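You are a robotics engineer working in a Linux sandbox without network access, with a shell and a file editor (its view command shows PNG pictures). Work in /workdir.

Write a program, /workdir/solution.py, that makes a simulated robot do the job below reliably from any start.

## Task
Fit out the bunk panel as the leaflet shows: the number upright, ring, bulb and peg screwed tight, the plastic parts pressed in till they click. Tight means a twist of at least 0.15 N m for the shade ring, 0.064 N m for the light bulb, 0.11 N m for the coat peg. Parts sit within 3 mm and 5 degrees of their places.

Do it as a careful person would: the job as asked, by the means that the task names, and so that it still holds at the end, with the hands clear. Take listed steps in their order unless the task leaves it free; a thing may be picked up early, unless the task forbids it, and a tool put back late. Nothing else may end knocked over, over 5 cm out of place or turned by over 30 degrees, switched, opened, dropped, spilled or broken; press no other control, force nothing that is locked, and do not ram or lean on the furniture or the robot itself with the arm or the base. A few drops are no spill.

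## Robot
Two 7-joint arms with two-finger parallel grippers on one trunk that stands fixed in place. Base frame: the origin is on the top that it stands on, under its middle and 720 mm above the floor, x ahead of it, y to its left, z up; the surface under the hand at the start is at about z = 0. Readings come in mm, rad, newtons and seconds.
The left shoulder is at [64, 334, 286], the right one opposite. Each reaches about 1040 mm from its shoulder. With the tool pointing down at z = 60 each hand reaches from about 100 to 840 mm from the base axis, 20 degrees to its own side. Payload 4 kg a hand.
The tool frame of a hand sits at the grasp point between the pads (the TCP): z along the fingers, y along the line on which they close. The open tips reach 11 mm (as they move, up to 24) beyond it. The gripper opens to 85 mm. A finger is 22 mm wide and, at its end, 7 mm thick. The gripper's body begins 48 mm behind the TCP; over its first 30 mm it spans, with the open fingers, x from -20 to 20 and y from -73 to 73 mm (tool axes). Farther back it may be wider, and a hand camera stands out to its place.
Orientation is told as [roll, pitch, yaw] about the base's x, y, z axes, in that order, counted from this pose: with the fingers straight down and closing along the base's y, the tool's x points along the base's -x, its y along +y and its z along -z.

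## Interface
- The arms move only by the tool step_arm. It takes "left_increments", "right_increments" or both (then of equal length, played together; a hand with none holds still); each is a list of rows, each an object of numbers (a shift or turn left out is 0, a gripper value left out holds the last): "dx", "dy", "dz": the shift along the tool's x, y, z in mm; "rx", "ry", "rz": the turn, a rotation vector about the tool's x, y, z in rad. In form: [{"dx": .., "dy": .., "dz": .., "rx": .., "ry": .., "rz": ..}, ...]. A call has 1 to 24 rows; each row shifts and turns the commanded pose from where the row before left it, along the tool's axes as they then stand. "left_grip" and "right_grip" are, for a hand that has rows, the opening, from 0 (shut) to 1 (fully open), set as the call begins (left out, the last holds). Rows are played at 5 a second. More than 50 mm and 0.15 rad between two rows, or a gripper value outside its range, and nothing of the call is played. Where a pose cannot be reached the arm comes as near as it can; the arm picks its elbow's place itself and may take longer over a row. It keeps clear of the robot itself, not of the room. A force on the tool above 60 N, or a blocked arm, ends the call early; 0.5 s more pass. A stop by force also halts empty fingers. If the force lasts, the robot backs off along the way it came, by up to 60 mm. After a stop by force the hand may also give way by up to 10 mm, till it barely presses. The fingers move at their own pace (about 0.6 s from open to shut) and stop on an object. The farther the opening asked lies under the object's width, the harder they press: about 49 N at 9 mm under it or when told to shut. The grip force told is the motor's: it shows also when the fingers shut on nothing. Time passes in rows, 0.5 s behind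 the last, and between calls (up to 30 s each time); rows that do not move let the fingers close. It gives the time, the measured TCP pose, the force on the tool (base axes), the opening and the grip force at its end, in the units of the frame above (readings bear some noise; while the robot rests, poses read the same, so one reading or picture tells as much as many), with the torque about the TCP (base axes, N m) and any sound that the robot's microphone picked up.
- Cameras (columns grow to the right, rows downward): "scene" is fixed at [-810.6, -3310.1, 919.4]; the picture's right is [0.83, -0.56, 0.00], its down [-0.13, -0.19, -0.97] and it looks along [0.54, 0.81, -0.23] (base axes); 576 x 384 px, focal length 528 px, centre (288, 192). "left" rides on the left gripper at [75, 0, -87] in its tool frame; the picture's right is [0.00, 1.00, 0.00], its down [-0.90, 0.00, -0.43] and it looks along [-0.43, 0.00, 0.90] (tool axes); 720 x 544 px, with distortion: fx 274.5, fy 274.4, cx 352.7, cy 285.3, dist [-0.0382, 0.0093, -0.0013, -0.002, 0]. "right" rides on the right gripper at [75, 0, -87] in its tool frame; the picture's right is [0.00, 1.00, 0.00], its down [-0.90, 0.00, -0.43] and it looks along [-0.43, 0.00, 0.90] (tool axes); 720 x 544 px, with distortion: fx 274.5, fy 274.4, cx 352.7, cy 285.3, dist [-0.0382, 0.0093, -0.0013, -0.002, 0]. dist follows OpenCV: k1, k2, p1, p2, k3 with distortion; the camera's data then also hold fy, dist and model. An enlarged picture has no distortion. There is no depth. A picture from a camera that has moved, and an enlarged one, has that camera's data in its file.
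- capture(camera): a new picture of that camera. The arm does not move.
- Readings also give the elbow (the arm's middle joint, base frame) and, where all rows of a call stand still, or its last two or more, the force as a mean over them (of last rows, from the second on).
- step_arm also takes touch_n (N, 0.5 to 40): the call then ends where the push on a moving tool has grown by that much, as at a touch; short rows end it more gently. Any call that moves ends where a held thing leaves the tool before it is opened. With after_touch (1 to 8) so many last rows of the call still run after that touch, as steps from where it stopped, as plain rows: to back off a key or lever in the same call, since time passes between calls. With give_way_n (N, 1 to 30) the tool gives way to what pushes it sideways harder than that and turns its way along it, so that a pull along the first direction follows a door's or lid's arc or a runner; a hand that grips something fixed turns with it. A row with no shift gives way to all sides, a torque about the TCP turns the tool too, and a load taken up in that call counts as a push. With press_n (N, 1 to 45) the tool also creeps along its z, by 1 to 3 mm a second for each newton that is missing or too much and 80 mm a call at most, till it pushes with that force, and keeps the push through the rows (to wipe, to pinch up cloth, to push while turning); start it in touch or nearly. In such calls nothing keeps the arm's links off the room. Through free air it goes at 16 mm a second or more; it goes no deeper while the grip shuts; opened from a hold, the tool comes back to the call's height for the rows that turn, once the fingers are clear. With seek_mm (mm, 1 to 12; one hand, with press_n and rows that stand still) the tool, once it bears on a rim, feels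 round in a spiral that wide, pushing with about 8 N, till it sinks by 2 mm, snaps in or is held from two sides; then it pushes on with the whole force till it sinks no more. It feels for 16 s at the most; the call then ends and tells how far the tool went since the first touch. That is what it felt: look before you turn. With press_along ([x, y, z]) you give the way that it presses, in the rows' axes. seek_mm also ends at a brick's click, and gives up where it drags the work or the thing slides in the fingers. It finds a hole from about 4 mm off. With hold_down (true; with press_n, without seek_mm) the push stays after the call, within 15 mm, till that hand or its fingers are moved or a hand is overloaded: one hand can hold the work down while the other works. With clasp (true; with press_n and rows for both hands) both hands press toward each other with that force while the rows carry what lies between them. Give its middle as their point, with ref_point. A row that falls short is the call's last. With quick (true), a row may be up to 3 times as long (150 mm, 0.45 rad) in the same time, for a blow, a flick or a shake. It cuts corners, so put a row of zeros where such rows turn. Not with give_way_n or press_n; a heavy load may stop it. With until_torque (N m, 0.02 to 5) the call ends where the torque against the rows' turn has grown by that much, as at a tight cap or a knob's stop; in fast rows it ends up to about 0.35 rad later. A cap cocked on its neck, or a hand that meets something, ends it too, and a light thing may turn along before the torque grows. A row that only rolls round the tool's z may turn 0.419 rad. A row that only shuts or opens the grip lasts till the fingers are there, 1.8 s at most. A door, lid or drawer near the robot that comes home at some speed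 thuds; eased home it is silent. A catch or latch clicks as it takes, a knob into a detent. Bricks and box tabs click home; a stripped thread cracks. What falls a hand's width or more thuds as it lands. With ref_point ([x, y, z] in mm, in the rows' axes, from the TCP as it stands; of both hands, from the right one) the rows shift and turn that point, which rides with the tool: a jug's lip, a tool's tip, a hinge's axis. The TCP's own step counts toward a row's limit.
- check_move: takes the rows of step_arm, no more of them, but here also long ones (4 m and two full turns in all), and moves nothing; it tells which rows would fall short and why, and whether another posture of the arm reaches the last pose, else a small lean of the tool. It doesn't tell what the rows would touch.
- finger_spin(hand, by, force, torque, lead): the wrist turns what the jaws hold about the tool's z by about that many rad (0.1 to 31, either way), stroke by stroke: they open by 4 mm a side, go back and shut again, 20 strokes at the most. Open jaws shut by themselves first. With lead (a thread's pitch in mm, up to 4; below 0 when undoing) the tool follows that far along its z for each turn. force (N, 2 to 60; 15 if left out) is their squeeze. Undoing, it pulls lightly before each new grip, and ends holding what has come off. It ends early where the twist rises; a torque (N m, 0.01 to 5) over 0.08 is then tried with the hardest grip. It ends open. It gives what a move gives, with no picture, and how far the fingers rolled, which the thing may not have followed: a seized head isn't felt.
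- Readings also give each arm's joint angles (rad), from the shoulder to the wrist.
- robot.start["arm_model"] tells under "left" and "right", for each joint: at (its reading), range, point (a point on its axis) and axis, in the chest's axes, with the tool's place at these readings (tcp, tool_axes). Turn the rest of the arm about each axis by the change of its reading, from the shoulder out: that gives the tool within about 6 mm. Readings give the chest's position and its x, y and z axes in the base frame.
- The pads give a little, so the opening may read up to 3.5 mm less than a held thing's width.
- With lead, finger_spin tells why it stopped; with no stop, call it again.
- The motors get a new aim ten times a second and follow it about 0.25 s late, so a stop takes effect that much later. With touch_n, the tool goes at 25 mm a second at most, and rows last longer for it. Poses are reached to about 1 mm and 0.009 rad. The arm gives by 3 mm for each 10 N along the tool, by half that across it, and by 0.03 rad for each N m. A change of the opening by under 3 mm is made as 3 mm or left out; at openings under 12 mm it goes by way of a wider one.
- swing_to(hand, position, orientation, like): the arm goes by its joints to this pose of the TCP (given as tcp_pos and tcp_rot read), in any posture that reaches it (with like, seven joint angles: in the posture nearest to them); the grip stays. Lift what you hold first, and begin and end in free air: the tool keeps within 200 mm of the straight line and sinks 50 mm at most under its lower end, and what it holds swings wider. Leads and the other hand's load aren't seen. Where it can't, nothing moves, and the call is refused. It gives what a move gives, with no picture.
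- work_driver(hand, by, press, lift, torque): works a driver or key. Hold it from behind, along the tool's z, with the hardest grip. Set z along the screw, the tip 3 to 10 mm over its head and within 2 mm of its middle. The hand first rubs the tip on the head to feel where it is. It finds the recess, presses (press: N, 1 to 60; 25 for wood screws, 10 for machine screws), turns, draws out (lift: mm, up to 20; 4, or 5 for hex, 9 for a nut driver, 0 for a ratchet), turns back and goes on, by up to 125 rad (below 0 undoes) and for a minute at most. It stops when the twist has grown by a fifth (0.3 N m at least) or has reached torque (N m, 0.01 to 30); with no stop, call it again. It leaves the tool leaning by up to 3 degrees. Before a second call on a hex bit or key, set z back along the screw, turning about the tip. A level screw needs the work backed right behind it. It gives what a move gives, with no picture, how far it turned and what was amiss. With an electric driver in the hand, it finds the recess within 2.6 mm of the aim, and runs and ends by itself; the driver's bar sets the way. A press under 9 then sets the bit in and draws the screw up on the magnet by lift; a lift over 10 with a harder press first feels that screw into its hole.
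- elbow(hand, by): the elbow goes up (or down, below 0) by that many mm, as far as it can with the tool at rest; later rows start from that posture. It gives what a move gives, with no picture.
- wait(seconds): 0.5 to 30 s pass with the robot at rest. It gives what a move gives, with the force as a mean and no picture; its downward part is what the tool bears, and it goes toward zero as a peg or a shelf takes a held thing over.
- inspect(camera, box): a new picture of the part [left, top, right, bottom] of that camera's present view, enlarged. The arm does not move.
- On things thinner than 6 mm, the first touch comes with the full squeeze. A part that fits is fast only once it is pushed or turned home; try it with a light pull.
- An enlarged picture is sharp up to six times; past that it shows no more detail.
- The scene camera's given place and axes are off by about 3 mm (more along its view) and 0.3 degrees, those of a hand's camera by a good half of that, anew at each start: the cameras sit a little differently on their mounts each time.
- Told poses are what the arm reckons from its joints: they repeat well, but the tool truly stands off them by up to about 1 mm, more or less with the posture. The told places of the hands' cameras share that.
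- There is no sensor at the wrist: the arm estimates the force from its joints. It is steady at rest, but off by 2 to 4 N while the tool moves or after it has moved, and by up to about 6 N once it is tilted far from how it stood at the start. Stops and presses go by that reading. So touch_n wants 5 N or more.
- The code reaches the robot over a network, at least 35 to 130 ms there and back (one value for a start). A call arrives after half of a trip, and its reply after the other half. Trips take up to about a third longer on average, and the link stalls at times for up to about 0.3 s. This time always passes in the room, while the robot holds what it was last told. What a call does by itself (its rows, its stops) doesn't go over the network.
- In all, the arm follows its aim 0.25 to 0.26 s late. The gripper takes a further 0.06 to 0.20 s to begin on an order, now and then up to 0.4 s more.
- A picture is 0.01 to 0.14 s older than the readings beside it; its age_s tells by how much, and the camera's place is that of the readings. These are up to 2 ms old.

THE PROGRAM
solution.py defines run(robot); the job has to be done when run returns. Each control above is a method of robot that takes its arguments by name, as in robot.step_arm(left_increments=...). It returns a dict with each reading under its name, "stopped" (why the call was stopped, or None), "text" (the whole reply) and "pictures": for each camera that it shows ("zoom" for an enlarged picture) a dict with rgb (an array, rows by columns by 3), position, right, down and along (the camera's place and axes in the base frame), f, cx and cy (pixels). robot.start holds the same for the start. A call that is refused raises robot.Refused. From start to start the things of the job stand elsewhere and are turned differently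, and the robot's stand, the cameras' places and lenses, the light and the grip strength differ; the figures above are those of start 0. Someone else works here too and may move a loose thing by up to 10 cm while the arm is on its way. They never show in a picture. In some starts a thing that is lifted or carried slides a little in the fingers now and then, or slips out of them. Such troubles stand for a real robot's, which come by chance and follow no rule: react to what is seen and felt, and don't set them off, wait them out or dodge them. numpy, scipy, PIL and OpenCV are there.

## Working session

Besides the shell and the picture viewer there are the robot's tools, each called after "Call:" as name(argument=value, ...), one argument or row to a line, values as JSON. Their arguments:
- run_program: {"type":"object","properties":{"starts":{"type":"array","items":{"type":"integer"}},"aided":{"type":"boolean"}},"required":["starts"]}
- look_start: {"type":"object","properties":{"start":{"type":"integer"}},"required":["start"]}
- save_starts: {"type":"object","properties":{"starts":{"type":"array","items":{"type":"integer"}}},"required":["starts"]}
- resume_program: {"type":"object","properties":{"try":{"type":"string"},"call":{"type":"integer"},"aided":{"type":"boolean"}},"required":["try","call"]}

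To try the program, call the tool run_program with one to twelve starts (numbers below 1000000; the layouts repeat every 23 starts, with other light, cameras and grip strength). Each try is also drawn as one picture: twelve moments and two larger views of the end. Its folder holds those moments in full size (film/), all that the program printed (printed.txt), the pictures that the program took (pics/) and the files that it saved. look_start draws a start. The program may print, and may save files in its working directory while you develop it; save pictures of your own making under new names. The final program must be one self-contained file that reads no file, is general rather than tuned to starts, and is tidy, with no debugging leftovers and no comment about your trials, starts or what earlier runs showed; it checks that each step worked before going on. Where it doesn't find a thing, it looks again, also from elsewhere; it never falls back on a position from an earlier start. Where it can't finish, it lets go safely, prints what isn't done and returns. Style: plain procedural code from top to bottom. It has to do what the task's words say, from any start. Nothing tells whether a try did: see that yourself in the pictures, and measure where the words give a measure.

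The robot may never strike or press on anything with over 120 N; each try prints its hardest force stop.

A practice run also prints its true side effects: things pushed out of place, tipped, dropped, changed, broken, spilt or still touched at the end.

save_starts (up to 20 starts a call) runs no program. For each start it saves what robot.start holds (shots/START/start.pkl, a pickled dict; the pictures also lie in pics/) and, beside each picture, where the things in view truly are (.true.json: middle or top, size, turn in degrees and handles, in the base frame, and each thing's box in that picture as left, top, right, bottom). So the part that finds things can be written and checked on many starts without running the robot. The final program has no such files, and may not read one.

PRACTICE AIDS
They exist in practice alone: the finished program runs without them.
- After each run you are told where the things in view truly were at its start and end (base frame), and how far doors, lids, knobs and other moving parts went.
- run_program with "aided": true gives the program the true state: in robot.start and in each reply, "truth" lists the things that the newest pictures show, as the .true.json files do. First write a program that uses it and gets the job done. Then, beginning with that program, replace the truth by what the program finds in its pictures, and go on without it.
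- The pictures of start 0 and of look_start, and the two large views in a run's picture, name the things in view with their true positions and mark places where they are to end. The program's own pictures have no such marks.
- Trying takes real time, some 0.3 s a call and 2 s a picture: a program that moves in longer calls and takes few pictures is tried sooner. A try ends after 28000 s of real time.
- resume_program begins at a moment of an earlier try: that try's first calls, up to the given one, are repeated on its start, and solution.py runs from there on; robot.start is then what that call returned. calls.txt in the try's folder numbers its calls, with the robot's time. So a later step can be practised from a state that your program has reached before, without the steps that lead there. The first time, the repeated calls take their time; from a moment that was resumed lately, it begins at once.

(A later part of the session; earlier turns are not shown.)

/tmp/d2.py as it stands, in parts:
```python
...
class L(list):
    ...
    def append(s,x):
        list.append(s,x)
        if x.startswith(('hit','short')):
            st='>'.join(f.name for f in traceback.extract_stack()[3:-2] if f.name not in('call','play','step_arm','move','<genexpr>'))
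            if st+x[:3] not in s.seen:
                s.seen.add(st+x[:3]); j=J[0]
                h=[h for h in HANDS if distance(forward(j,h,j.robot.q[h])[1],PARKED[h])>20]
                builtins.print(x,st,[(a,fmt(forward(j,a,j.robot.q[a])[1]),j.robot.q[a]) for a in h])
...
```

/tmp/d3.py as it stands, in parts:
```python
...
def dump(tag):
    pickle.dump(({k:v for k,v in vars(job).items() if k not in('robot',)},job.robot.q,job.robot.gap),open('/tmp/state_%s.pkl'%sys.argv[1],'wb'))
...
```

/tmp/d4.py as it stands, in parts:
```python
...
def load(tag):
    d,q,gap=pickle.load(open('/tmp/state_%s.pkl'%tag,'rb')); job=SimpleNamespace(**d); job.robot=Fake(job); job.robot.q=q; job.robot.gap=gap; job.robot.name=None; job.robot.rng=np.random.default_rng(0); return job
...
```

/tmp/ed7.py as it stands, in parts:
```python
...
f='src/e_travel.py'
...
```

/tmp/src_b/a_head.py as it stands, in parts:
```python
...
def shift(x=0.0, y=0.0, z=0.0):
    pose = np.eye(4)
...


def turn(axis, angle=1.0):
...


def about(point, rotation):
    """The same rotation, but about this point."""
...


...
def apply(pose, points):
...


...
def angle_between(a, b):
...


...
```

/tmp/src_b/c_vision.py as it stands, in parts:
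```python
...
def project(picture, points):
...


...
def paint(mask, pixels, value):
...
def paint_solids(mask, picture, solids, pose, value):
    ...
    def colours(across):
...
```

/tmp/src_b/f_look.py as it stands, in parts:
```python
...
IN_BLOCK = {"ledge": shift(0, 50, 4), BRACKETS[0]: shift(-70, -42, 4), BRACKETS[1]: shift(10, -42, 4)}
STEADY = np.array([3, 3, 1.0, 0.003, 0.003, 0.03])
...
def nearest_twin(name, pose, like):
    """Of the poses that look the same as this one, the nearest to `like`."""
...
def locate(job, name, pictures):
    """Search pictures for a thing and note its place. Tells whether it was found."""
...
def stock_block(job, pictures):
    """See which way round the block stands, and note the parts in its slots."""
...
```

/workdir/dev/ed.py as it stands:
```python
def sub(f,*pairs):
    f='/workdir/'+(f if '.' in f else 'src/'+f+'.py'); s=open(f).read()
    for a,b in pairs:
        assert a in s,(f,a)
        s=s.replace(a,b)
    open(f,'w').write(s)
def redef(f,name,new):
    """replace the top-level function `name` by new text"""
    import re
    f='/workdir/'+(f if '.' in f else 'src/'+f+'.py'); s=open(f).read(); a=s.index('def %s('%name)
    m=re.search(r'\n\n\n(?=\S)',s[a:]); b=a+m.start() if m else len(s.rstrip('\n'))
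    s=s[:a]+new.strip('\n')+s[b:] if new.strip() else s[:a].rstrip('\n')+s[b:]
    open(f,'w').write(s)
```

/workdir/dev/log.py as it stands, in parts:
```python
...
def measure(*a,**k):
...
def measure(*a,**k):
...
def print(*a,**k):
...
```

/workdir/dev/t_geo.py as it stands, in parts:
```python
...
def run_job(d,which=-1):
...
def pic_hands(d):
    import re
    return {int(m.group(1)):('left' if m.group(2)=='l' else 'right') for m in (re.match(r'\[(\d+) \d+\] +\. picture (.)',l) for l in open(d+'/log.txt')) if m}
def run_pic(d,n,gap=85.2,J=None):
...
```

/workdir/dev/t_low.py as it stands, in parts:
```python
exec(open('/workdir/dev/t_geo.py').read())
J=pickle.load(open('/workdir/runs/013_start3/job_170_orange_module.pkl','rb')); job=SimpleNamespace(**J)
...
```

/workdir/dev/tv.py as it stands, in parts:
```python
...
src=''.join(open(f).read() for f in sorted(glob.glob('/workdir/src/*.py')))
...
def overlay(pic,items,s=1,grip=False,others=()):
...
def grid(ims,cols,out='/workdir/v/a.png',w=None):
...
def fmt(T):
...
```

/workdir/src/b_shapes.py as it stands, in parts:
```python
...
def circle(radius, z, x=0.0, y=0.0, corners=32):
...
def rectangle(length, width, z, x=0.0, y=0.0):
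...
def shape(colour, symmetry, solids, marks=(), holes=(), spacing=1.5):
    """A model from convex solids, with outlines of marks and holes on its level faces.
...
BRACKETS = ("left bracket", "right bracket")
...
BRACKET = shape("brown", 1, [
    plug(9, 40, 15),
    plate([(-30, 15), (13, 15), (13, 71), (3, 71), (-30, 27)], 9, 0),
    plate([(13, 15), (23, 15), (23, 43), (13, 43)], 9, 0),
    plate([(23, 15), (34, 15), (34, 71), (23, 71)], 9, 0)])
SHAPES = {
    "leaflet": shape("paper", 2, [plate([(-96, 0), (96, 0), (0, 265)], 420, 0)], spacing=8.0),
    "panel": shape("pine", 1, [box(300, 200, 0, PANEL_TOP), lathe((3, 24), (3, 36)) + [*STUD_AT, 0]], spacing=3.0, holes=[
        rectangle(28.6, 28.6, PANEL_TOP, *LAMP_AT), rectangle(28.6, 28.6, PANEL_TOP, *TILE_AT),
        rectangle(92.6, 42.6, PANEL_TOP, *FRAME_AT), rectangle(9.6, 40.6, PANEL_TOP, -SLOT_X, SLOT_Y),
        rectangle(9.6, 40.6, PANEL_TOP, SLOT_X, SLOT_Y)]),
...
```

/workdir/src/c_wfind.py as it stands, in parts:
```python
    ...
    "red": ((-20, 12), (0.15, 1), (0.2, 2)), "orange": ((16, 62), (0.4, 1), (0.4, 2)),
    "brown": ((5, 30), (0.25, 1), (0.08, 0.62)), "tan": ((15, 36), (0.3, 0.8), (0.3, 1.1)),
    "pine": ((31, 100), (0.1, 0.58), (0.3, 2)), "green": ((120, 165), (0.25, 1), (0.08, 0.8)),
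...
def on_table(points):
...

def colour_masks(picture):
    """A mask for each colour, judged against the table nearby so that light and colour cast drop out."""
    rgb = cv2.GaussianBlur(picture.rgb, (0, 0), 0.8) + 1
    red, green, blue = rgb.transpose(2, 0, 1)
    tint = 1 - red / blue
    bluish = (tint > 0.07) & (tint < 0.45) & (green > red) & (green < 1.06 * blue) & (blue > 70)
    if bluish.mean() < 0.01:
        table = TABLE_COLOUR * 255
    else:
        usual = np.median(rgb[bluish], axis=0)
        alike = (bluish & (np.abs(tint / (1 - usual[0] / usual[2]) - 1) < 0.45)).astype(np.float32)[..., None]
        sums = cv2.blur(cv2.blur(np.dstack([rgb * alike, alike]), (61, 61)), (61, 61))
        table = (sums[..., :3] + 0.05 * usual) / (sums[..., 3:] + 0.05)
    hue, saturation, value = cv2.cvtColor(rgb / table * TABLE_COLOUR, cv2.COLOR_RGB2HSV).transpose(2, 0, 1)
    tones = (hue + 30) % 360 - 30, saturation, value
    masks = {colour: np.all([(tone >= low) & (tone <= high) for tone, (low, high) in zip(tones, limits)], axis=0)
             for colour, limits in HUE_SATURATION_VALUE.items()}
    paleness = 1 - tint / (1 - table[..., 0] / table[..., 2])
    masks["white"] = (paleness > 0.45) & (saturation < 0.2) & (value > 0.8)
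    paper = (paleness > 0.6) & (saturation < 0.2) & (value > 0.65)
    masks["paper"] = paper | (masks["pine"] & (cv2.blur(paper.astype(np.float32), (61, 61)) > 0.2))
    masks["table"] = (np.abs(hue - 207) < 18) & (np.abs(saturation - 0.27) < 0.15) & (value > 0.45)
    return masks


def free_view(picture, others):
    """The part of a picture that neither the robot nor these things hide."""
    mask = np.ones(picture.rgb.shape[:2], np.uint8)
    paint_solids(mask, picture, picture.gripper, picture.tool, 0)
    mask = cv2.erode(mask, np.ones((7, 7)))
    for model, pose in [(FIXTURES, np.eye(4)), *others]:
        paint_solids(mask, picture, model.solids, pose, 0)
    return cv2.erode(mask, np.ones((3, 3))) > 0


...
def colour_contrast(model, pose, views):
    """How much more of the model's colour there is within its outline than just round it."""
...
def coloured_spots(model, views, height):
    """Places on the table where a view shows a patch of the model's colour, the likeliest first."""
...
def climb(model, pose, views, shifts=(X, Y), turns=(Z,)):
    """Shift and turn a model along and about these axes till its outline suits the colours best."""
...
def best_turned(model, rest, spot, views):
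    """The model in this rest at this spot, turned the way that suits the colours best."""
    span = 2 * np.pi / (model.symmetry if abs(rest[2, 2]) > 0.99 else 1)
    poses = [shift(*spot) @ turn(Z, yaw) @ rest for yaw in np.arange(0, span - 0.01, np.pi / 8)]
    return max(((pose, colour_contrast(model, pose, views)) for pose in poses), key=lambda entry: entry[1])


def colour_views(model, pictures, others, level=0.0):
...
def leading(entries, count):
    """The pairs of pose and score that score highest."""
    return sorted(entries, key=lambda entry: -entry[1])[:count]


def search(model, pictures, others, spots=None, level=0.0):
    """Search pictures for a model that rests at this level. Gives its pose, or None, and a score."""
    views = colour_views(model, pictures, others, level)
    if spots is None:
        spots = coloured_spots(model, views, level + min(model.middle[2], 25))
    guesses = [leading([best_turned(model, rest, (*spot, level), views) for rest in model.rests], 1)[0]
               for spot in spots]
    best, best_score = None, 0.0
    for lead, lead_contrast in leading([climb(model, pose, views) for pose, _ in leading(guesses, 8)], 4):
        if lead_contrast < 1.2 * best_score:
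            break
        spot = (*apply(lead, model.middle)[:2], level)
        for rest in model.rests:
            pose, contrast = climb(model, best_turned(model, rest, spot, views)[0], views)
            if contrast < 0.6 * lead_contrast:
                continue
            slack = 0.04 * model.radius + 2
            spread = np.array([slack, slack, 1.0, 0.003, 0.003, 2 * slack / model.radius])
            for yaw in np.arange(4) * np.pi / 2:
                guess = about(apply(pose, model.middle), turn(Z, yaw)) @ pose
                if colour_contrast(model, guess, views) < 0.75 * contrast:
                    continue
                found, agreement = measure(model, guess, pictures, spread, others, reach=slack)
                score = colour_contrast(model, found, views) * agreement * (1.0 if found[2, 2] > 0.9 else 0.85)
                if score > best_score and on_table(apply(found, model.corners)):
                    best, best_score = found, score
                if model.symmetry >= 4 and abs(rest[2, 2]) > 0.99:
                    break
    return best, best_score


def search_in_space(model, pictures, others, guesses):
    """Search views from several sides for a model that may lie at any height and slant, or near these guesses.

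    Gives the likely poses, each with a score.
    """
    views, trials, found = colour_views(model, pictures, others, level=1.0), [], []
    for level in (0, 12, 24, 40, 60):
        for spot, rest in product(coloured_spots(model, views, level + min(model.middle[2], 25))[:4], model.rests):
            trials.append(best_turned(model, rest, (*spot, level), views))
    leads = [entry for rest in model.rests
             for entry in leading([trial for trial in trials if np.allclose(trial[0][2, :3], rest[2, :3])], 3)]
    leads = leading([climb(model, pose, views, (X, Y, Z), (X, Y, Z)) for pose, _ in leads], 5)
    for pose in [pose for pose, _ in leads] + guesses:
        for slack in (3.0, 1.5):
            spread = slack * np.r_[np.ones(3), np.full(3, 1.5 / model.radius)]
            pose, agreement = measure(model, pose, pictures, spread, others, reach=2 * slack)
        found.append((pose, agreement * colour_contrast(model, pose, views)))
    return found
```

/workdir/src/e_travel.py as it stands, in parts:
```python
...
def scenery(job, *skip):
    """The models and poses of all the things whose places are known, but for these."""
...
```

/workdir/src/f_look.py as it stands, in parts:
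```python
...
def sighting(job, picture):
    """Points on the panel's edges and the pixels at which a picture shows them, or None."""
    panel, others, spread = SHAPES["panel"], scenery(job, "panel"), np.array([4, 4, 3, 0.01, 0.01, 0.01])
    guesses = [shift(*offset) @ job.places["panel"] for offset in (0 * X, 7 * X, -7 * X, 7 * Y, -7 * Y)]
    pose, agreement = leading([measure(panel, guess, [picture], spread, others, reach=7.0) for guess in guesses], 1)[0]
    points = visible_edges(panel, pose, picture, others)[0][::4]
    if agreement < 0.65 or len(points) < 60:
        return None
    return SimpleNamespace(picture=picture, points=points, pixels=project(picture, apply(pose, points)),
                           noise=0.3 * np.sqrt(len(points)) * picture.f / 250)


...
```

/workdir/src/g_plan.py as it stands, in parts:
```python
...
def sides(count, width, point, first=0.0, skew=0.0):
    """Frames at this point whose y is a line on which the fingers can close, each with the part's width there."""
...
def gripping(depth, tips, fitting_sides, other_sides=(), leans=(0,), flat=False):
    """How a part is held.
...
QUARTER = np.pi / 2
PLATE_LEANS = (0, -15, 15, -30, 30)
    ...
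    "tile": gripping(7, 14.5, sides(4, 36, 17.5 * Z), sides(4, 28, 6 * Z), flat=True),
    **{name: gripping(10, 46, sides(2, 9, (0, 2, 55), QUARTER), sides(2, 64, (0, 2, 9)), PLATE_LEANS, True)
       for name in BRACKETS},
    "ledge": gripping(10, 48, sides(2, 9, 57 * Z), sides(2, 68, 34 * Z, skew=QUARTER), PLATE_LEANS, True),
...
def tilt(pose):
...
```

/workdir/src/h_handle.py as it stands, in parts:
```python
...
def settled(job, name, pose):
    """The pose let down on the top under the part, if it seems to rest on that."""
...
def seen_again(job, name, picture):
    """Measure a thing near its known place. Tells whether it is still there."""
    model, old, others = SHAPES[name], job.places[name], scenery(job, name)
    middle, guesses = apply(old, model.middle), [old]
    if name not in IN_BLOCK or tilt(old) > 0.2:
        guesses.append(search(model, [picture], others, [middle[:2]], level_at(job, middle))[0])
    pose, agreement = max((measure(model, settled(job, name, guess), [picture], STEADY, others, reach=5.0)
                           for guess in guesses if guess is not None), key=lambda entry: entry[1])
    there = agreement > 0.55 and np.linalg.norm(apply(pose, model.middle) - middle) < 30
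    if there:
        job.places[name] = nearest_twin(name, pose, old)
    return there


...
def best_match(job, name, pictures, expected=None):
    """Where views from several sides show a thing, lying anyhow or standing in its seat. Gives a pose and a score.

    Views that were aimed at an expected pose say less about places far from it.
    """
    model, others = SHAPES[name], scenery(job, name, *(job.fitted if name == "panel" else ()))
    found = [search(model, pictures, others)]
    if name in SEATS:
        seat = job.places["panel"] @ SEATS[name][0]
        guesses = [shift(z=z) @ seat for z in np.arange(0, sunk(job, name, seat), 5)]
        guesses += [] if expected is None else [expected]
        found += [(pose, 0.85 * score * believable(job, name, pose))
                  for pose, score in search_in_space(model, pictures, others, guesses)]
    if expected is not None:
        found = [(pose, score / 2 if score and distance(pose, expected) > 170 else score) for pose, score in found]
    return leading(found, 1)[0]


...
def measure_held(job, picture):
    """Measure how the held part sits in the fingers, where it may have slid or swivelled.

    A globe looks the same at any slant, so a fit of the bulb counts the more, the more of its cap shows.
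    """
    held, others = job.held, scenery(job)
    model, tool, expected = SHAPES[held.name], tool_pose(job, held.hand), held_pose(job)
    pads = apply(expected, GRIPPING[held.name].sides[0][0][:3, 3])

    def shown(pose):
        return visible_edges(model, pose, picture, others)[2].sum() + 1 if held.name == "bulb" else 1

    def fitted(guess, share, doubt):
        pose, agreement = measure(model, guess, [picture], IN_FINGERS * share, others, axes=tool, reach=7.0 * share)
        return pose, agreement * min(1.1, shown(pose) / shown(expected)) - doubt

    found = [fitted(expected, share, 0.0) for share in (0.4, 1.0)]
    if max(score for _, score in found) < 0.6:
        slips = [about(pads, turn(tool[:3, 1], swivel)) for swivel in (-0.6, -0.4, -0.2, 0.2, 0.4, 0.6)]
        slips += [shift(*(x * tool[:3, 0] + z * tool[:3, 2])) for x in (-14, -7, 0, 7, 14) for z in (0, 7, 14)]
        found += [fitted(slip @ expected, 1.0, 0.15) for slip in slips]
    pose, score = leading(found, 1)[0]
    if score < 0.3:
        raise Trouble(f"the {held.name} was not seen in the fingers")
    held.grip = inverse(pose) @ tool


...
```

View /workdir/v/a.png

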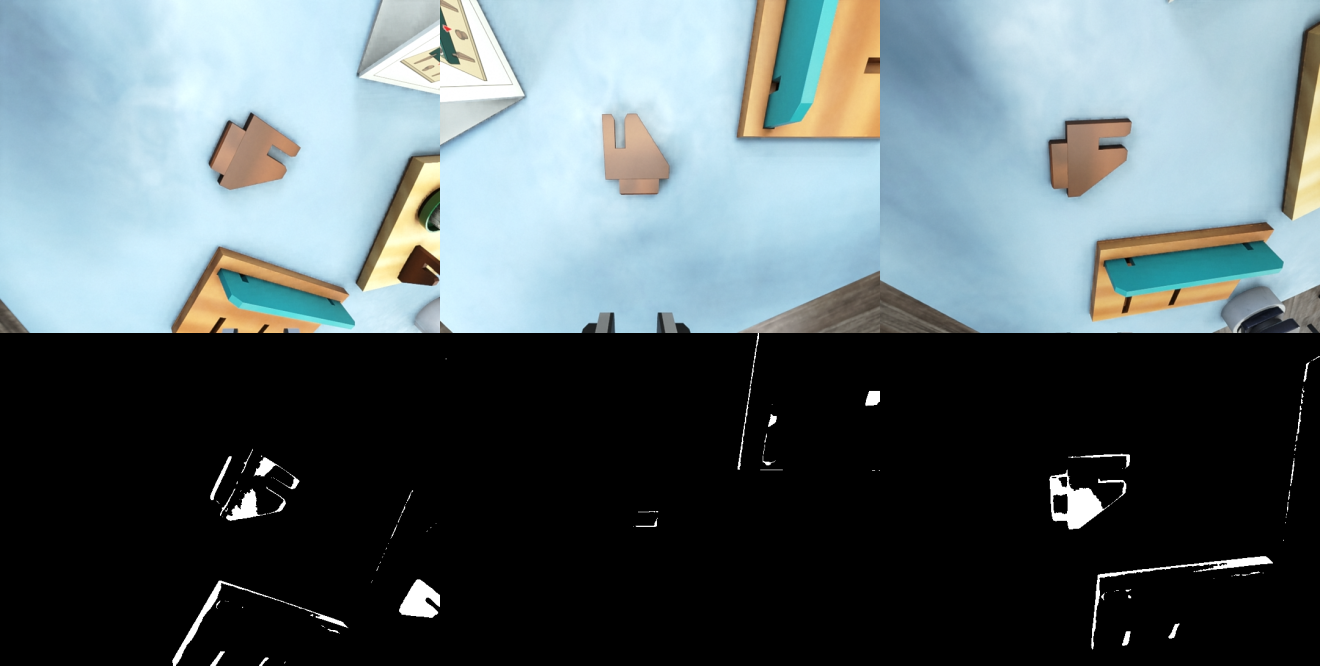

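```bash
cd /workdir; cat > /tmp/b5.py <<'E'
exec(open('/workdir/dev/t_geo.py').read())
import re
s=src[src.index('def colour_masks'):src.index('def free_view')].replace('def colour_masks','def tones_of').replace('    masks = {colour','    return tones\n    masks = {colour')
exec(s)
rng=np.random.default_rng(0)
def sub(a,n=400): return a[rng.permutation(len(a))[:n]]
B=[];K=[];F=[];PN=[];G=[]
def parse(t):
    v=[float(x) for x in t.replace('|',' ').split()]; T=shift(*v[:3]); T[:3,:3]=Rotation.from_euler('xyz',v[3:],degrees=True).as_matrix(); return T
for d in sorted(glob.glob('runs/028_start*'))+sorted(glob.glob('runs/029_start*')):
    J=run_job(d,0); job=SimpleNamespace(**J); H=list(pic_hands(d))
    for n in H[:10]:
        p=run_pic(d,n,85.2,J); t=np.dstack(tones_of(p))
        allb=[(SHAPES[k],job.places[k]) for k in IN_BLOCK]; leaf=(SHAPES['leaflet'],job.places['leaflet'])
        k=np.zeros(t.shape[:2],np.uint8); paint(k,project(p,apply(job.places['block'],rectangle(235,135,18))),1)
        K.append(sub(t[(k>0)&free_view(p,allb+[leaf])]))
        k=np.zeros(t.shape[:2],np.uint8); paint_solids(k,p,SHAPES['panel'].solids,job.places['panel'],1)
        PN.append(sub(t[(cv2.erode(k,np.ones((3,3)))>0)&free_view(p,allb+[leaf])]))
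    for l in open(d+'/log.txt'):
        m=re.match(r'\[(\d+) \d+\] seen_again (\w+ bracket|peg) True .*-> \(([^)]*)\)',l)
        if m:
            p=run_pic(d,int(m.group(1)),30,J); t=np.dstack(tones_of(p)); T=parse(m.group(3))
            k=np.zeros(t.shape[:2],np.uint8); paint_solids(k,p,SHAPES[m.group(2)].solids[m.group(2)!='peg':],T,1)
            (G if m.group(2)=='peg' else F if tilt(T)>1 else B).append(sub(t[(cv2.erode(k,np.ones((5,5)))>0)&free_view(p,[])]))
            if m.group(2)!='peg' and T[2,3]>2 and tilt(T)<0.2:
                k2=np.zeros(t.shape[:2],np.uint8); paint(k2,project(p,apply(job.places['block'],rectangle(235,135,18))),1)
                K.append(sub(t[(k2>0)&free_view(p,allb)]))
d='runs/029_start13'; J=run_job(d,0); T=parse('441.3 175.8 4.8 -60.1 89.9 -179.5')
for n in (733,735,737,758,761,764,780,782,785,806,809,812):
    p=run_pic(d,n,85.2,J); t=np.dstack(tones_of(p)); k=np.zeros(t.shape[:2],np.uint8); paint_solids(k,p,BRACKET.solids,T,1)
    F.append(sub(t[cv2.erode(k,np.ones((5,5)))>0]))
D={k:np.vstack(v) for k,v in dict(B=B,F=F,G=G,K=K,PN=PN).items()}; pickle.dump(D,open('/tmp/brown.pkl','wb'))
ims=[]
for a,b,ra,rb in ((1,2,(0,1),(0,1.2)),(0,2,(0,50),(0,1.2))):
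    h=lambda v:np.log1p(np.histogram2d(v[:,b],v[:,a],60,[rb,ra])[0]/len(v)*2e4)[::-1]/6
    im=np.dstack([h(D['K']),h(D['PN'])*0.7,h(np.vstack([D['B'],D['F'],D['G']]))])
    im=cv2.resize((np.clip(im,0,1)*255).astype(np.uint8),(480,480),interpolation=cv2.INTER_NEAREST)
    for i in range(1,10): cv2.line(im,(48*i,470),(48*i,480),(255,255,255))
    for i in range(1,12): cv2.line(im,(0,40*i),(10,40*i),(255,255,255))
    ims.append(im)
grid(ims,2)
E
OMP_NUM_THREADS=1 python3 /tmp/b5.py
```

```text
(no output)
```

View /workdir/v/a.png

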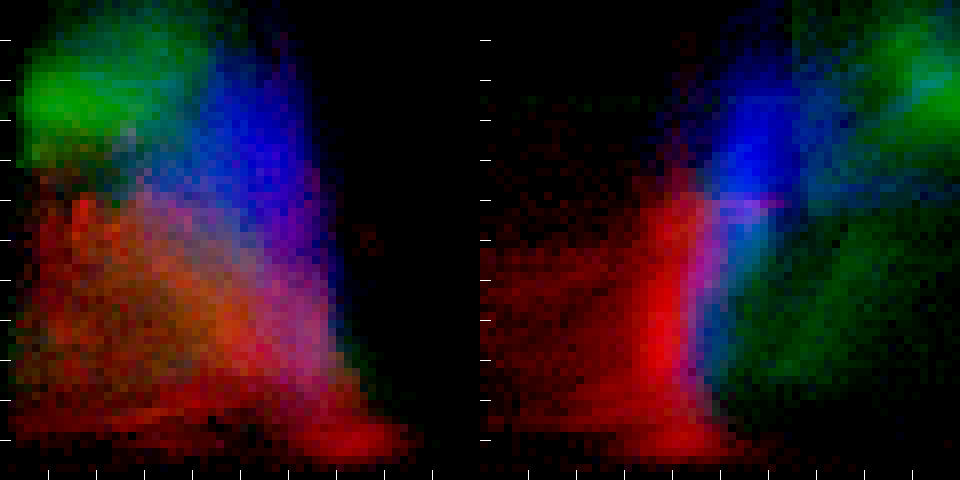

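```bash
cd /workdir; python3 - <<'E'
import pickle,numpy as np
D=pickle.load(open('/tmp/brown.pkl','rb'))
def rate(lims):
    return ' '.join('%s %.2f'%(k,np.all([(v[:,i]>=a)&(v[:,i]<=b) for i,(a,b) in enumerate(lims)],axis=0).mean()) for k,v in D.items())
for lims in [((5,30),(.25,1),(.08,.62))]+[((lo,h),(s,1),(.06,v)) for lo in (5,0) for h in (23,23.5,24,25) for s,v in ((.1,.78),)]+[((5,24),(.14,1),(.06,.74))]:
    print(lims,rate(lims))
E
```

```text
((5, 30), (0.25, 1), (0.08, 0.62)) B 0.83 F 0.39 G 0.81 K 0.14 PN 0.05
((5, 23), (0.1, 1), (0.06, 0.78)) B 0.88 F 0.78 G 0.85 K 0.03 PN 0.01
((5, 23.5), (0.1, 1), (0.06, 0.78)) B 0.89 F 0.84 G 0.86 K 0.05 PN 0.01
((5, 24), (0.1, 1), (0.06, 0.78)) B 0.90 F 0.87 G 0.86 K 0.06 PN 0.01
((5, 25), (0.1, 1), (0.06, 0.78)) B 0.91 F 0.91 G 0.87 K 0.10 PN 0.02
((0, 23), (0.1, 1), (0.06, 0.78)) B 0.90 F 0.79 G 0.87 K 0.03 PN 0.01
((0, 23.5), (0.1, 1), (0.06, 0.78)) B 0.91 F 0.84 G 0.88 K 0.05 PN 0.01
((0, 24), (0.1, 1), (0.06, 0.78)) B 0.92 F 0.88 G 0.89 K 0.06 PN 0.01
((0, 25), (0.1, 1), (0.06, 0.78)) B 0.92 F 0.91 G 0.90 K 0.10 PN 0.02
((5, 24), (0.14, 1), (0.06, 0.74)) B 0.90 F 0.86 G 0.86 K 0.06 PN 0.01
```

```bash
cd /workdir; python3 - <<'E'
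exec(open('/workdir/dev/ed.py').read())
sub('c_wfind',('"brown": ((5, 30), (0.25, 1), (0.08, 0.62))','"brown": ((3, 23.5), (0.1, 1), (0.06, 0.78))'))
sub('g_plan',('''    **{name: gripping(10, 46, sides(2, 9, (0, 2, 55), QUARTER), sides(2, 64, (0, 2, 9)), PLATE_LEANS, True)
       for name in BRACKETS},''','''    **{name: gripping(10, 46, sides(2, 9, (0, 2, 55), QUARTER), sides(2, 64, (0, 2, 9)) + sides(2, 40, 2 * Z)
                      + sides(2, 71, (0, 12, 35.5), skew=QUARTER), PLATE_LEANS, True) for name in BRACKETS},'''))
E
cat > /tmp/b6.py <<'E'
exec(open('/workdir/dev/t_geo.py').read())
import re,sys
for d in sys.argv[1:]:
    k=0
    for l in open(d+'/log.txt'):
        m=re.match(r'\[(\d+) \d+\] best_match (\w+ bracket|peg) \[([^\]]*)\].*=> (\S+)',l)
        if m:
            ns=[int(x) for x in m.group(3).split(',')]
            if len(ns)>3: continue
            k+=1
            if k>4: break
            name=m.group(2); J=pickle.load(open(glob.glob(d+'/job_%03d_match_*.pkl'%int(m.group(1)))[0],'rb')); job=SimpleNamespace(**J)
            pose,score=best_match(job,name,[run_pic(d,n,85.2,J) for n in ns],job.places[name])
            print(d[5:],name,m.group(1),'old',m.group(4),'new %.2f'%score,fmt(pose),flush=True)
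E
export OMP_NUM_THREADS=1; (python3 /tmp/b6.py runs/029_start76 runs/029_start0 runs/029_start44 runs/028_start75 > /tmp/o1 2>&1 &  python3 /tmp/b6.py runs/029_start13 runs/029_start41 runs/029_start38 > /tmp/o2 2>&1; wait); cat /tmp/o1 /tmp/o2
```

```text
029_start76 left bracket 731 old 0.05 new 0.09 (244.2 539.8 38.4 | 70.6 -1.8 91.7)
029_start76 left bracket 755 old 0.09 new 0.17 (298.0 540.5 15.5 | -20.4 -2.6 88.2)
029_start76 left bracket 775 old 0.06 new 0.19 (246.1 539.4 39.3 | 89.8 0.1 89.0)
029_start76 left bracket 800 old 0.10 new 0.15 (296.4 541.5 17.4 | -21.9 -4.0 88.9)
029_start0 left bracket 626 old 0.33 new 0.35 (79.6 43.7 7.0 | -159.0 88.8 -16.3)
029_start0 left bracket 639 old 0.29 new 0.31 (78.1 45.2 5.2 | -28.9 89.9 113.9)
029_start0 left bracket 661 old 0.30 new 0.36 (79.3 106.3 4.3 | 2.5 87.5 145.9)
029_start0 left bracket 681 old 0.33 new 0.43 (36.6 149.9 5.0 | -113.2 89.9 29.7)
029_start44 peg 576 old 0.51 new 0.54 (280.6 623.6 10.9 | 72.4 52.3 27.3)
029_start13 peg 546 old 0.31 new 0.38 (428.3 178.8 10.9 | 65.2 63.4 -166.6)
029_start13 right bracket 658 old 0.08 new 0.35 (139.5 -79.9 6.3 | 86.3 88.7 29.2)
029_start13 right bracket 686 old 0.26 new 0.30 (140.0 -80.1 5.3 | 163.0 89.7 105.1)
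029_start13 right bracket 737 old 0.05 new 0.36 (440.9 175.1 5.0 | -131.3 89.8 109.0)
029_start41 right bracket 813 old 0.37 new 0.12 (306.1 605.9 2.7 | -0.1 7.1 -86.9)
029_start41 right bracket 832 old 0.43 new 0.43 (296.4 275.9 29.4 | -168.5 89.9 109.3)
029_start41 right bracket 841 old 0.42 new 0.43 (296.4 276.1 29.1 | -128.0 89.8 149.7)
029_start41 right bracket 849 old 0.40 new 0.42 (296.3 276.0 29.4 | -149.9 89.7 127.8)
029_start38 peg 504 old 0.41 new 0.71 (465.8 272.7 0.8 | -0.0 0.1 16.0)
029_start38 left bracket 596 old 0.25 new 0.36 (129.1 163.8 0.5 | 0.0 0.2 -89.7)
029_start38 left bracket 607 old 0.43 new 0.46 (129.8 162.6 0.6 | -0.1 -0.1 -90.4)
```

```bash
cd /workdir; cat > /tmp/b7.py <<'E'
exec(open('/workdir/dev/t_geo.py').read())
ims=[]
for d,c,ns,name in (('runs/029_start41',813,(809,811,813),'right bracket'),('runs/029_start76',775,(771,773,775),'left bracket')):
    J=pickle.load(open(glob.glob(d+'/job_%03d_match_*.pkl'%c)[0],'rb')); job=SimpleNamespace(**J)
    pics=[run_pic(d,n,85.2,J) for n in ns]
    pose,score=best_match(job,name,pics,job.places[name])
    print(fmt(job.places[name]),fmt(pose),score,measure(BRACKET,pose,pics,STEADY,scenery(job,name))[1],colour_contrast(BRACKET,pose,colour_views(BRACKET,pics,scenery(job,name),1.0)))
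    row=[]
    for p in pics:
        im=overlay(p,[(BRACKET,pose)]); im[p.colours['brown']]=im[p.colours['brown']]*0.6+np.array([0,100,0]); ims.append(im)
grid(ims,3,w=480)
E
OMP_NUM_THREADS=1 python3 /tmp/b7.py
```

```text
(279.1 433.6 3.3 | -0.0 0.0 -99.4) (306.1 605.9 2.7 | -0.1 7.1 -86.9) 0.12332421074666078 0.3658435191569726 0.7928595539840723
(176.2 501.5 74.3 | 1.1 -0.0 -89.2) (246.1 539.4 39.3 | 89.8 0.1 89.0) 0.19059148531478717 0.41028171295735777 0.5476761223753287
```

View /workdir/v/a.png

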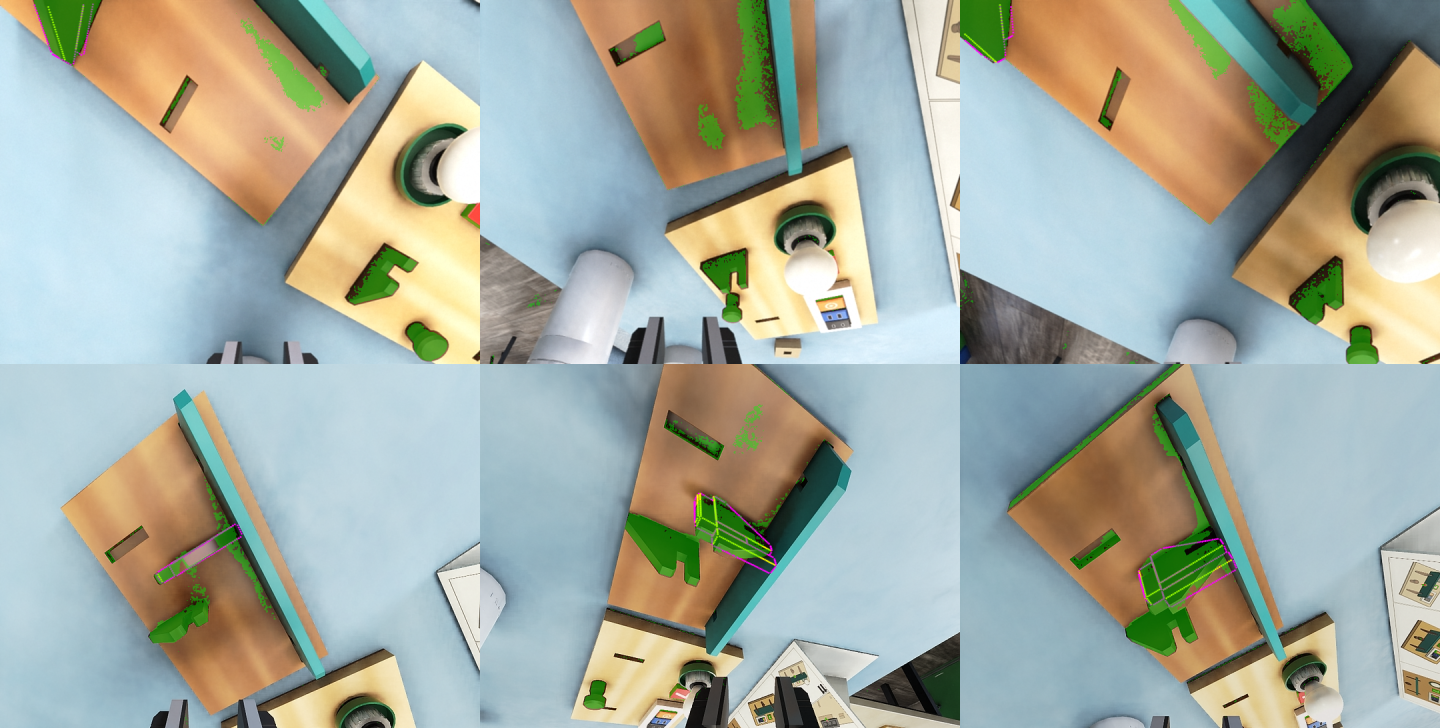

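```bash
cd /workdir; grep -m3 "^   block\|^   left br\|^   right br" runs/029_start41/log.txt; awk '/== left bracket/,/FORCED/' /tmp/l41.txt | cut -c1-190 | head -22; cat > /tmp/b8.py <<'E'
exec(open('/workdir/dev/t_geo.py').read())
d,name='runs/029_start76','left bracket'
for c,ns in ((731,(726,729,731)),(755,(751,753,755)),(775,(771,773,775)),(800,(796,798,800))):
    J=pickle.load(open(glob.glob(d+'/job_%03d_match_*.pkl'%c)[0],'rb')); job=SimpleNamespace(**J)
    pics=[run_pic(d,n,85.2,J) for n in ns]; others=scenery(job,name); model=BRACKET
    views=colour_views(model,pics,others,1.0); t=time.time()
    pose,score=leading(search_in_space(model,pics,others,[]),1)[0]; print(c,fmt(pose),'%.2f'%score,'%.1fs'%(time.time()-t))
    for it in range(2):
        r=[(pose,score)]
        for ax,a in product(range(3),(-.45,.45,np.pi)):
            g=climb(model,about(apply(pose,model.middle),turn(pose[:3,ax],a))@pose,views,(X,Y,Z),(X,Y,Z))[0]
            for slack in (3.0,1.5):
                g,ag=measure(model,g,pics,slack*np.r_[np.ones(3),np.full(3,1.5/model.radius)],others,reach=2*slack)
            r.append((g,ag*colour_contrast(model,g,views)))
        pose,score=leading(r,1)[0]; print('   ',fmt(pose),'%.2f'%score,'%.1fs'%(time.time()-t))
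E
OMP_NUM_THREADS=1 python3 /tmp/b8.py
```

```text
   block (322.2 436.6 -0.7 | -0.0 0.0 -99.4)
   left bracket (293.1 518.2 3.5 | 0.0 -0.0 -99.5)
   right bracket (279.1 433.6 3.3 | -0.0 0.0 -99.4)
779 1747s ===== left bracket
786  seen_again left bracket True a0.71 (292.6 518.6 4.6 | 0 0 -99.4)
786  approach left bracket left cost 4.9 open 25 lean 15/15 base panel from (292.6 518.6 4.6 | 0 0 -99.4) to (256.4 302.5 10 | -0.1 -0.1 -89.5)
790  low_way 10 poses z 108 108 116 116 116 114 109 109 108 108
793  held left bracket a0.90 (-1.3 0.1 2.5 | 0.2 -1.5 0.3)
794  base panel a0.73 change (-0.1 -0.5 -0.8 | 0.1 0 0.1)
794  base panel a0.88 change (0 0 0.2 | 0 -0.1 0)
796   l 9 {touch_n: 7} F [0.2,-0.7,1.8] gap 9.3 45.7 part(-85.2 -54.9 21.1 | -0.4 0.1 0.2) @4 touch
805  base panel a0.70 change (0.1 0.3 -0.2 | 0.1 0.1 -0.1)
805  base panel a0.86 change (-0.1 -0.2 -0.3 | -0.1 0 0.1)
805  seated left bracket 0.84 (0 -1.1 -0.7 | 0.5 0.1 0.3)
805 1787s ===== right bracket
807  seen_again right bracket False a0.06 (279.1 433.6 3.3 | 0 0 -99.4)
813  best_match right bracket [809,811,813] table 0.37 (304.2 597.1 1.3 | 0 0 -99.5) space 0.42 (306.4 594.3 4.6 | 0.8 -2.3 -101.2) => 0.37
813  find_again right bracket(304.2 597.1 1.3 | 0 0 -99.5)
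816  seen_again right bracket True a0.75 (305.6 597.4 1.9 | 0 -0.1 -99.5)
816  approach right bracket left cost 3.4 open 25 lean 0/0 base panel from (305.6 597.4 1.9 | 0 -0.1 -99.5) to (257.5 132.5 9 | 0 -0.1 -89.5) cpu 5.2
820  low_way 20 poses z 102 102 102 120 145 145 170 145 109 109
821  FORCED DROP right bracket (274.5 303.8 98.6 | -0.3 0 -93.7)
731 (244.2 539.8 38.4 | 70.6 -1.8 91.7) 0.11 3.7s
    (246.7 539.9 48.8 | 89.8 -0.3 89.5) 0.16 6.4s
    (246.4 539.7 52.6 | -90.0 -0.1 -91.2) 0.28 9.0s
755 (298.0 540.5 15.5 | -20.4 -2.6 88.2) 0.20 3.7s
    (295.5 540.4 16.5 | -17.9 -2.4 88.1) 0.21 6.5s
    (295.1 540.5 16.5 | -17.5 -2.5 88.1) 0.21 9.3s
775 (246.1 539.4 39.3 | 89.8 0.1 89.0) 0.22 3.6s
    (246.1 539.5 52.5 | -89.8 -0.1 -91.1) 0.36 6.1s
    (246.1 539.5 52.5 | -89.8 -0.2 -91.1) 0.36 8.8s
800 (296.4 541.5 17.4 | -21.9 -4.0 88.9) 0.18 3.4s
    (295.0 540.8 17.1 | -17.2 -2.4 87.2) 0.19 6.2s
    (295.0 540.8 17.1 | -17.2 -2.4 87.2) 0.19 9.0s
```

```bash
cd /workdir; cat > /tmp/b9.py <<'E'
exec(open('/workdir/dev/t_geo.py').read())
d='runs/029_start41'
J=run_job(d,0); job=SimpleNamespace(**J); H=list(pic_hands(d)); pics=[run_pic(d,n,85.2,J) for n in H[:10]]
old=job.places['block']; job.places={k:job.places[k] for k in ('leaflet','panel')}
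m=SHAPES['block']; others=scenery(job)
pose,score=search(m,pics,others); print(fmt(old),fmt(pose),score)
true=old@shift(-85.7); views=colour_views(m,pics,others)
for T in (old,true):
    p,a=measure(m,T,pics,STEADY,others); print(fmt(p),a,colour_contrast(m,p,views))
print(coloured_spots(m,views,9))
ims=[]
for p in pics[:3]+pics[6:9]:
    im=overlay(p,[(m,old)]); im[p.colours['tan']]=im[p.colours['tan']]*0.6+np.array([0,100,0]); ims.append(im)
grid(ims,3,w=480)
E
OMP_NUM_THREADS=1 python3 /tmp/b9.py
```

```text
(322.2 436.6 -0.7 | -0.0 0.0 -99.4) (322.2 436.6 -0.7 | -0.0 0.0 -99.4) 0.35109577009651444
(322.1 436.4 -0.8 | -0.0 0.0 -99.4) 0.6436822972979424 0.5445986728489668
(336.1 521.4 0.0 | -0.1 0.0 -99.3) 0.7956440997851462 0.6601354282253875
[array([318.98, 480.8 ]), array([323.13, 421.26]), array([ 465.15, -266.58])]
```

View /workdir/v/a.png

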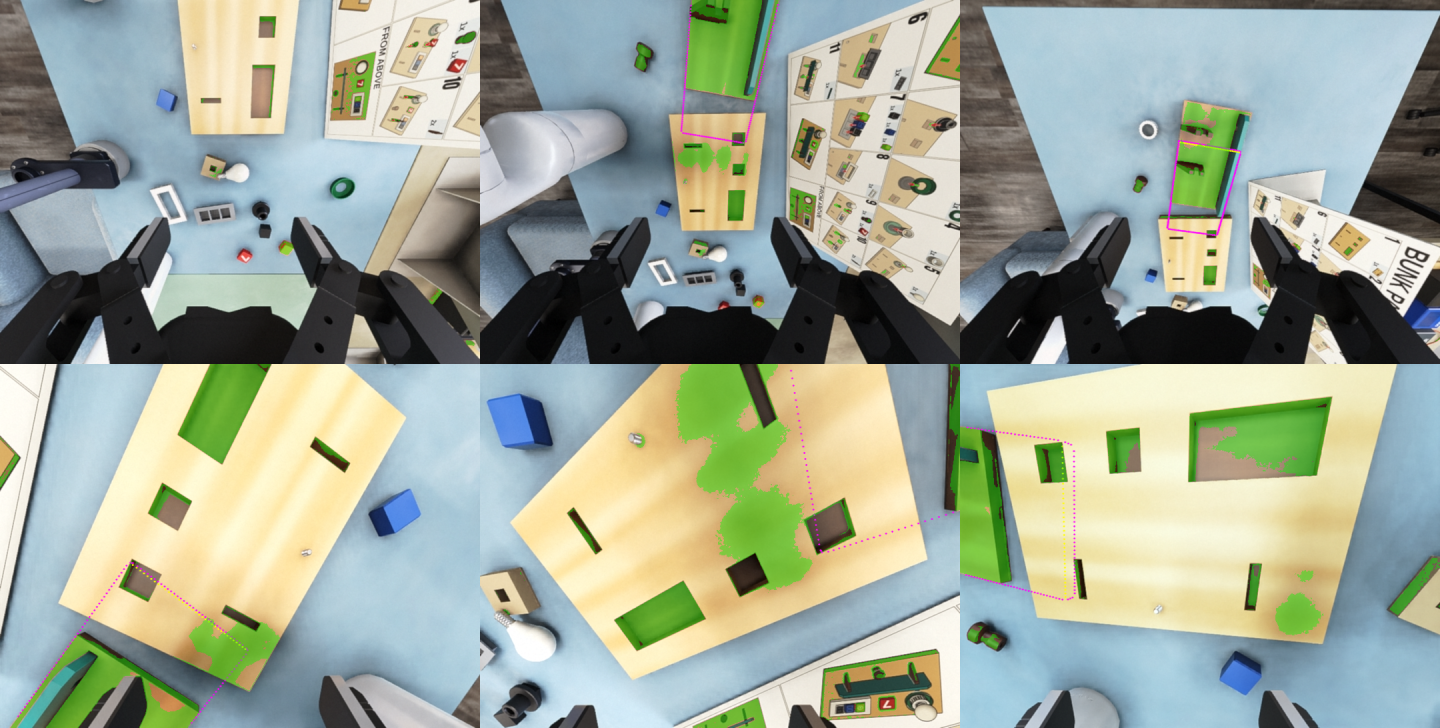

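```bash
cd /workdir; python3 - <<'E'
exec(open('/workdir/dev/ed.py').read())
redef('c_wfind','search','''def search(model, pictures, others, spots=None, level=0.0):
    """Search pictures for a model that rests at this level. Gives its pose, or None, and a score."""
    views, slack = colour_views(model, pictures, others, level), 0.04 * model.radius + 2

    def fitted(guess):
        spread = np.array([slack, slack, 1.0, 0.003, 0.003, 2 * slack / model.radius])
        pose, agreement = measure(model, guess, pictures, spread, others, reach=slack)
        score = colour_contrast(model, pose, views) * agreement * (1.0 if pose[2, 2] > 0.9 else 0.85)
        return pose, score * on_table(apply(pose, model.corners))

    if spots is None:
        spots = coloured_spots(model, views, level + min(model.middle[2], 25))
    guesses = [best_of(best_turned(model, rest, (*spot, level), views) for rest in model.rests) for spot in spots]
    best = None, 0.0
    for lead, lead_contrast in leading([climb(model, pose, views) for pose, _ in leading(guesses, 8)], 4):
        spot = (*apply(lead, model.middle)[:2], level)
        for rest in model.rests if lead_contrast >= 1.2 * best[1] else ():
            pose, contrast = climb(model, best_turned(model, rest, spot, views)[0], views)
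            quarters = 1 if model.symmetry >= 4 and abs(rest[2, 2]) > 0.99 else 4
            for yaw in np.arange(quarters) * np.pi / 2 if contrast >= 0.6 * lead_contrast else ():
                guess = about(apply(pose, model.middle), turn(Z, yaw)) @ pose
                if colour_contrast(model, guess, views) >= 0.75 * contrast:
                    best = best_of([best, fitted(guess)])
    if best[0] is not None and model.radius > 100:
        slid = [climb(model, shift(*step) @ best[0], views) for step in circle(model.radius / 2, 0, corners=8)]
        best = best_of([best, fitted(best_of(slid)[0])])
    return best
''')
redef('c_wfind','search_in_space','''def search_in_space(model, pictures, others, guesses):
    """Search views from several sides for a model that may lie at any height and slant, or near these guesses.

    Gives the likely poses, each with a score.
    """
    views, trials = colour_views(model, pictures, others, level=1.0), []

    def climbed(pose):
        return climb(model, pose, views, (X, Y, Z), (X, Y, Z))

    def fitted(pose):
        for slack in (3.0, 1.5):
            spread = slack * np.r_[np.ones(3), np.full(3, 1.5 / model.radius)]
            pose, agreement = measure(model, pose, pictures, spread, others, reach=2 * slack)
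        return pose, agreement * colour_contrast(model, pose, views)

    for level in (0, 12, 24, 40, 60):
        for spot, rest in product(coloured_spots(model, views, level + min(model.middle[2], 25))[:4], model.rests):
            trials.append(best_turned(model, rest, (*spot, level), views))
    leads = [climbed(pose) for rest in model.rests
             for pose, _ in leading([trial for trial in trials if np.allclose(trial[0][2, :3], rest[2, :3])], 3)]
    found = [fitted(pose) for pose in [pose for pose, _ in leading(leads, 5)] + guesses]
    flips = [pose @ about(model.middle, turn(axis, np.pi)) for pose, _ in leading(found, 2) for axis in (X, Y, Z)]
    return found + [fitted(climbed(pose)[0]) for pose in flips if model.symmetry == 1]
''')
sub('c_wfind',('''    return sorted(entries, key=lambda entry: -entry[1])[:count]
''','''    return sorted(entries, key=lambda entry: -entry[1])[:count]


def best_of(entries):
    return leading(entries, 1)[0]
'''),('''    return max(((pose, colour_contrast(model, pose, views)) for pose in poses), key=lambda entry: entry[1])''','''    return best_of((pose, colour_contrast(model, pose, views)) for pose in poses)'''))
sub('f_look',('leading([measure(panel, guess, [picture], spread, others, reach=7.0) for guess in guesses], 1)[0]','best_of(measure(panel, guess, [picture], spread, others, reach=7.0) for guess in guesses)'))
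sub('h_handle',('    return leading(found, 1)[0]','    return best_of(found)'),('    pose, score = leading(found, 1)[0]','    pose, score = best_of(found)'),
('''    pose, agreement = max((measure(model, settled(job, name, guess), [picture], STEADY, others, reach=5.0)
                           for guess in guesses if guess is not None), key=lambda entry: entry[1])''','''    pose, agreement = best_of(measure(model, settled(job, name, guess), [picture], STEADY, others, reach=5.0)
                              for guess in guesses if guess is not None)'''))
E
cat > dev/t_first.py <<'E'
"""replay the first look's vision on saved runs; report differences from what the run found"""
exec(open('/workdir/dev/t_geo.py').read())
import sys
_s=search; SC={}
def search(model,*a,**k):
    r=_s(model,*a,**k); SC[[n for n in SHAPES if SHAPES[n] is model][0]]=r[1]; return r
for d in sys.argv[1:]:
    J=run_job(d,0); job=SimpleNamespace(**J); old=job.places; t=time.time()
    n0=int(sorted(glob.glob(d+'/job_*.pkl'),key=lambda f:int(f.split('job_')[1].split('_')[0]))[0].split('job_')[1].split('_')[0])
    pics=[run_pic(d,n,85.2,J) for n in pic_hands(d) if n<=n0]; job.places={}; SC.clear()
    for n in ('leaflet','panel','block'): locate(job,n,pics[:6])
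    p0=job.places['panel']; job.places['panel']=old['panel']
    if locate(job,'block',pics): stock_block(job,pics)
    for n in SHAPES:
        if n not in job.places: locate(job,n,pics)
    job.places['panel']=p0; out=[]
    for n in SHAPES:
        a,b=old.get(n),job.places.get(n)
        if a is None or b is None:
            out.append('%s old %s new %s'%(n,a is not None,b is not None)); continue
        e=np.linalg.norm(apply(a,SHAPES[n].middle)-apply(b,SHAPES[n].middle)); r=np.degrees(angle_between(a,nearest_twin(n,b,a)))
        if e>3 or r>10: out.append('%s %.0fmm %.0fdeg'%(n,e,r))
    low=sorted(SC.items(),key=lambda e:e[1])[:2]
    print(d[5:],'%.0fs'%(time.time()-t),'peg %.2f block %.2f'%(SC['peg'],SC['block']),' '.join('%s %.2f'%e for e in low),'|',', '.join(out),flush=True)
E
export OMP_NUM_THREADS=1; (python3 dev/t_first.py runs/029_start* runs/023_start6[0-5] > /tmp/o1 2>&1 &  python3 dev/t_first.py runs/028_start* > /tmp/o2 2>&1; wait); cat /tmp/o1 /tmp/o2
```

```text
029_start0 25s peg 0.37 block 0.56 ring 0.34 peg 0.37 | leaflet 3mm 0deg
029_start13 30s peg 0.33 block 0.48 ring 0.24 orange module 0.33 | 
029_start38 33s peg 0.47 block 0.57 ring 0.28 bulb 0.45 | 
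029_start41 33s peg 0.41 block 0.53 peg 0.41 black module 0.42 | block 86mm 0deg, ledge 86mm 1deg, left bracket 80mm 1deg, right bracket 86mm 0deg
029_start44 35s peg 0.50 block 0.55 bulb 0.45 peg 0.50 | 
029_start76 31s peg 0.52 block 0.56 ring 0.44 bulb 0.51 | 
023_start60 43s peg 0.51 block 0.59 bulb 0.27 orange module 0.37 | leaflet 5mm 0deg
023_start61 32s peg 0.46 block 0.58 ring 0.31 peg 0.46 | 
023_start62 28s peg 0.49 block 0.59 ring 0.42 leaflet 0.42 | 
023_start63 39s peg 0.36 block 0.62 peg 0.36 ring 0.38 | 
023_start64 29s peg 0.45 block 0.50 leaflet 0.41 black module 0.42 | 
023_start65 32s peg 0.37 block 0.51 ring 0.27 peg 0.37 | leaflet 6mm 0deg, panel 5mm 1deg
028_start70 35s peg 0.47 block 0.58 stand 0.38 orange module 0.45 | 
028_start71 31s peg 0.37 block 0.54 orange module 0.36 peg 0.37 | leaflet 5mm 0deg, peg 5mm 1deg
028_start72 33s peg 0.29 block 0.65 peg 0.29 ring 0.35 | leaflet 4mm 0deg, holder 0mm 10deg
028_start73 36s peg 0.43 block 0.47 orange module 0.41 peg 0.43 | leaflet 5mm 1deg
028_start74 33s peg 0.35 block 0.52 peg 0.35 orange module 0.37 | 
028_start75 31s peg 0.39 block 0.55 orange module 0.38 black module 0.38 | ring 720mm 90deg
028_start76 31s peg 0.54 block 0.56 ring 0.42 leaflet 0.51 | peg 8mm 162deg
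028_start77 43s peg 0.40 block 0.52 ring 0.35 peg 0.40 | 
028_start78 36s peg 0.52 block 0.59 leaflet 0.45 ring 0.46 | 
028_start79 30s peg 0.45 block 0.52 orange module 0.36 ring 0.42 | leaflet 3mm 1deg
028_start80 27s peg 0.37 block 0.55 peg 0.37 black module 0.44 | 
028_start81 35s peg 0.34 block 0.45 ring 0.29 peg 0.34 | 
```

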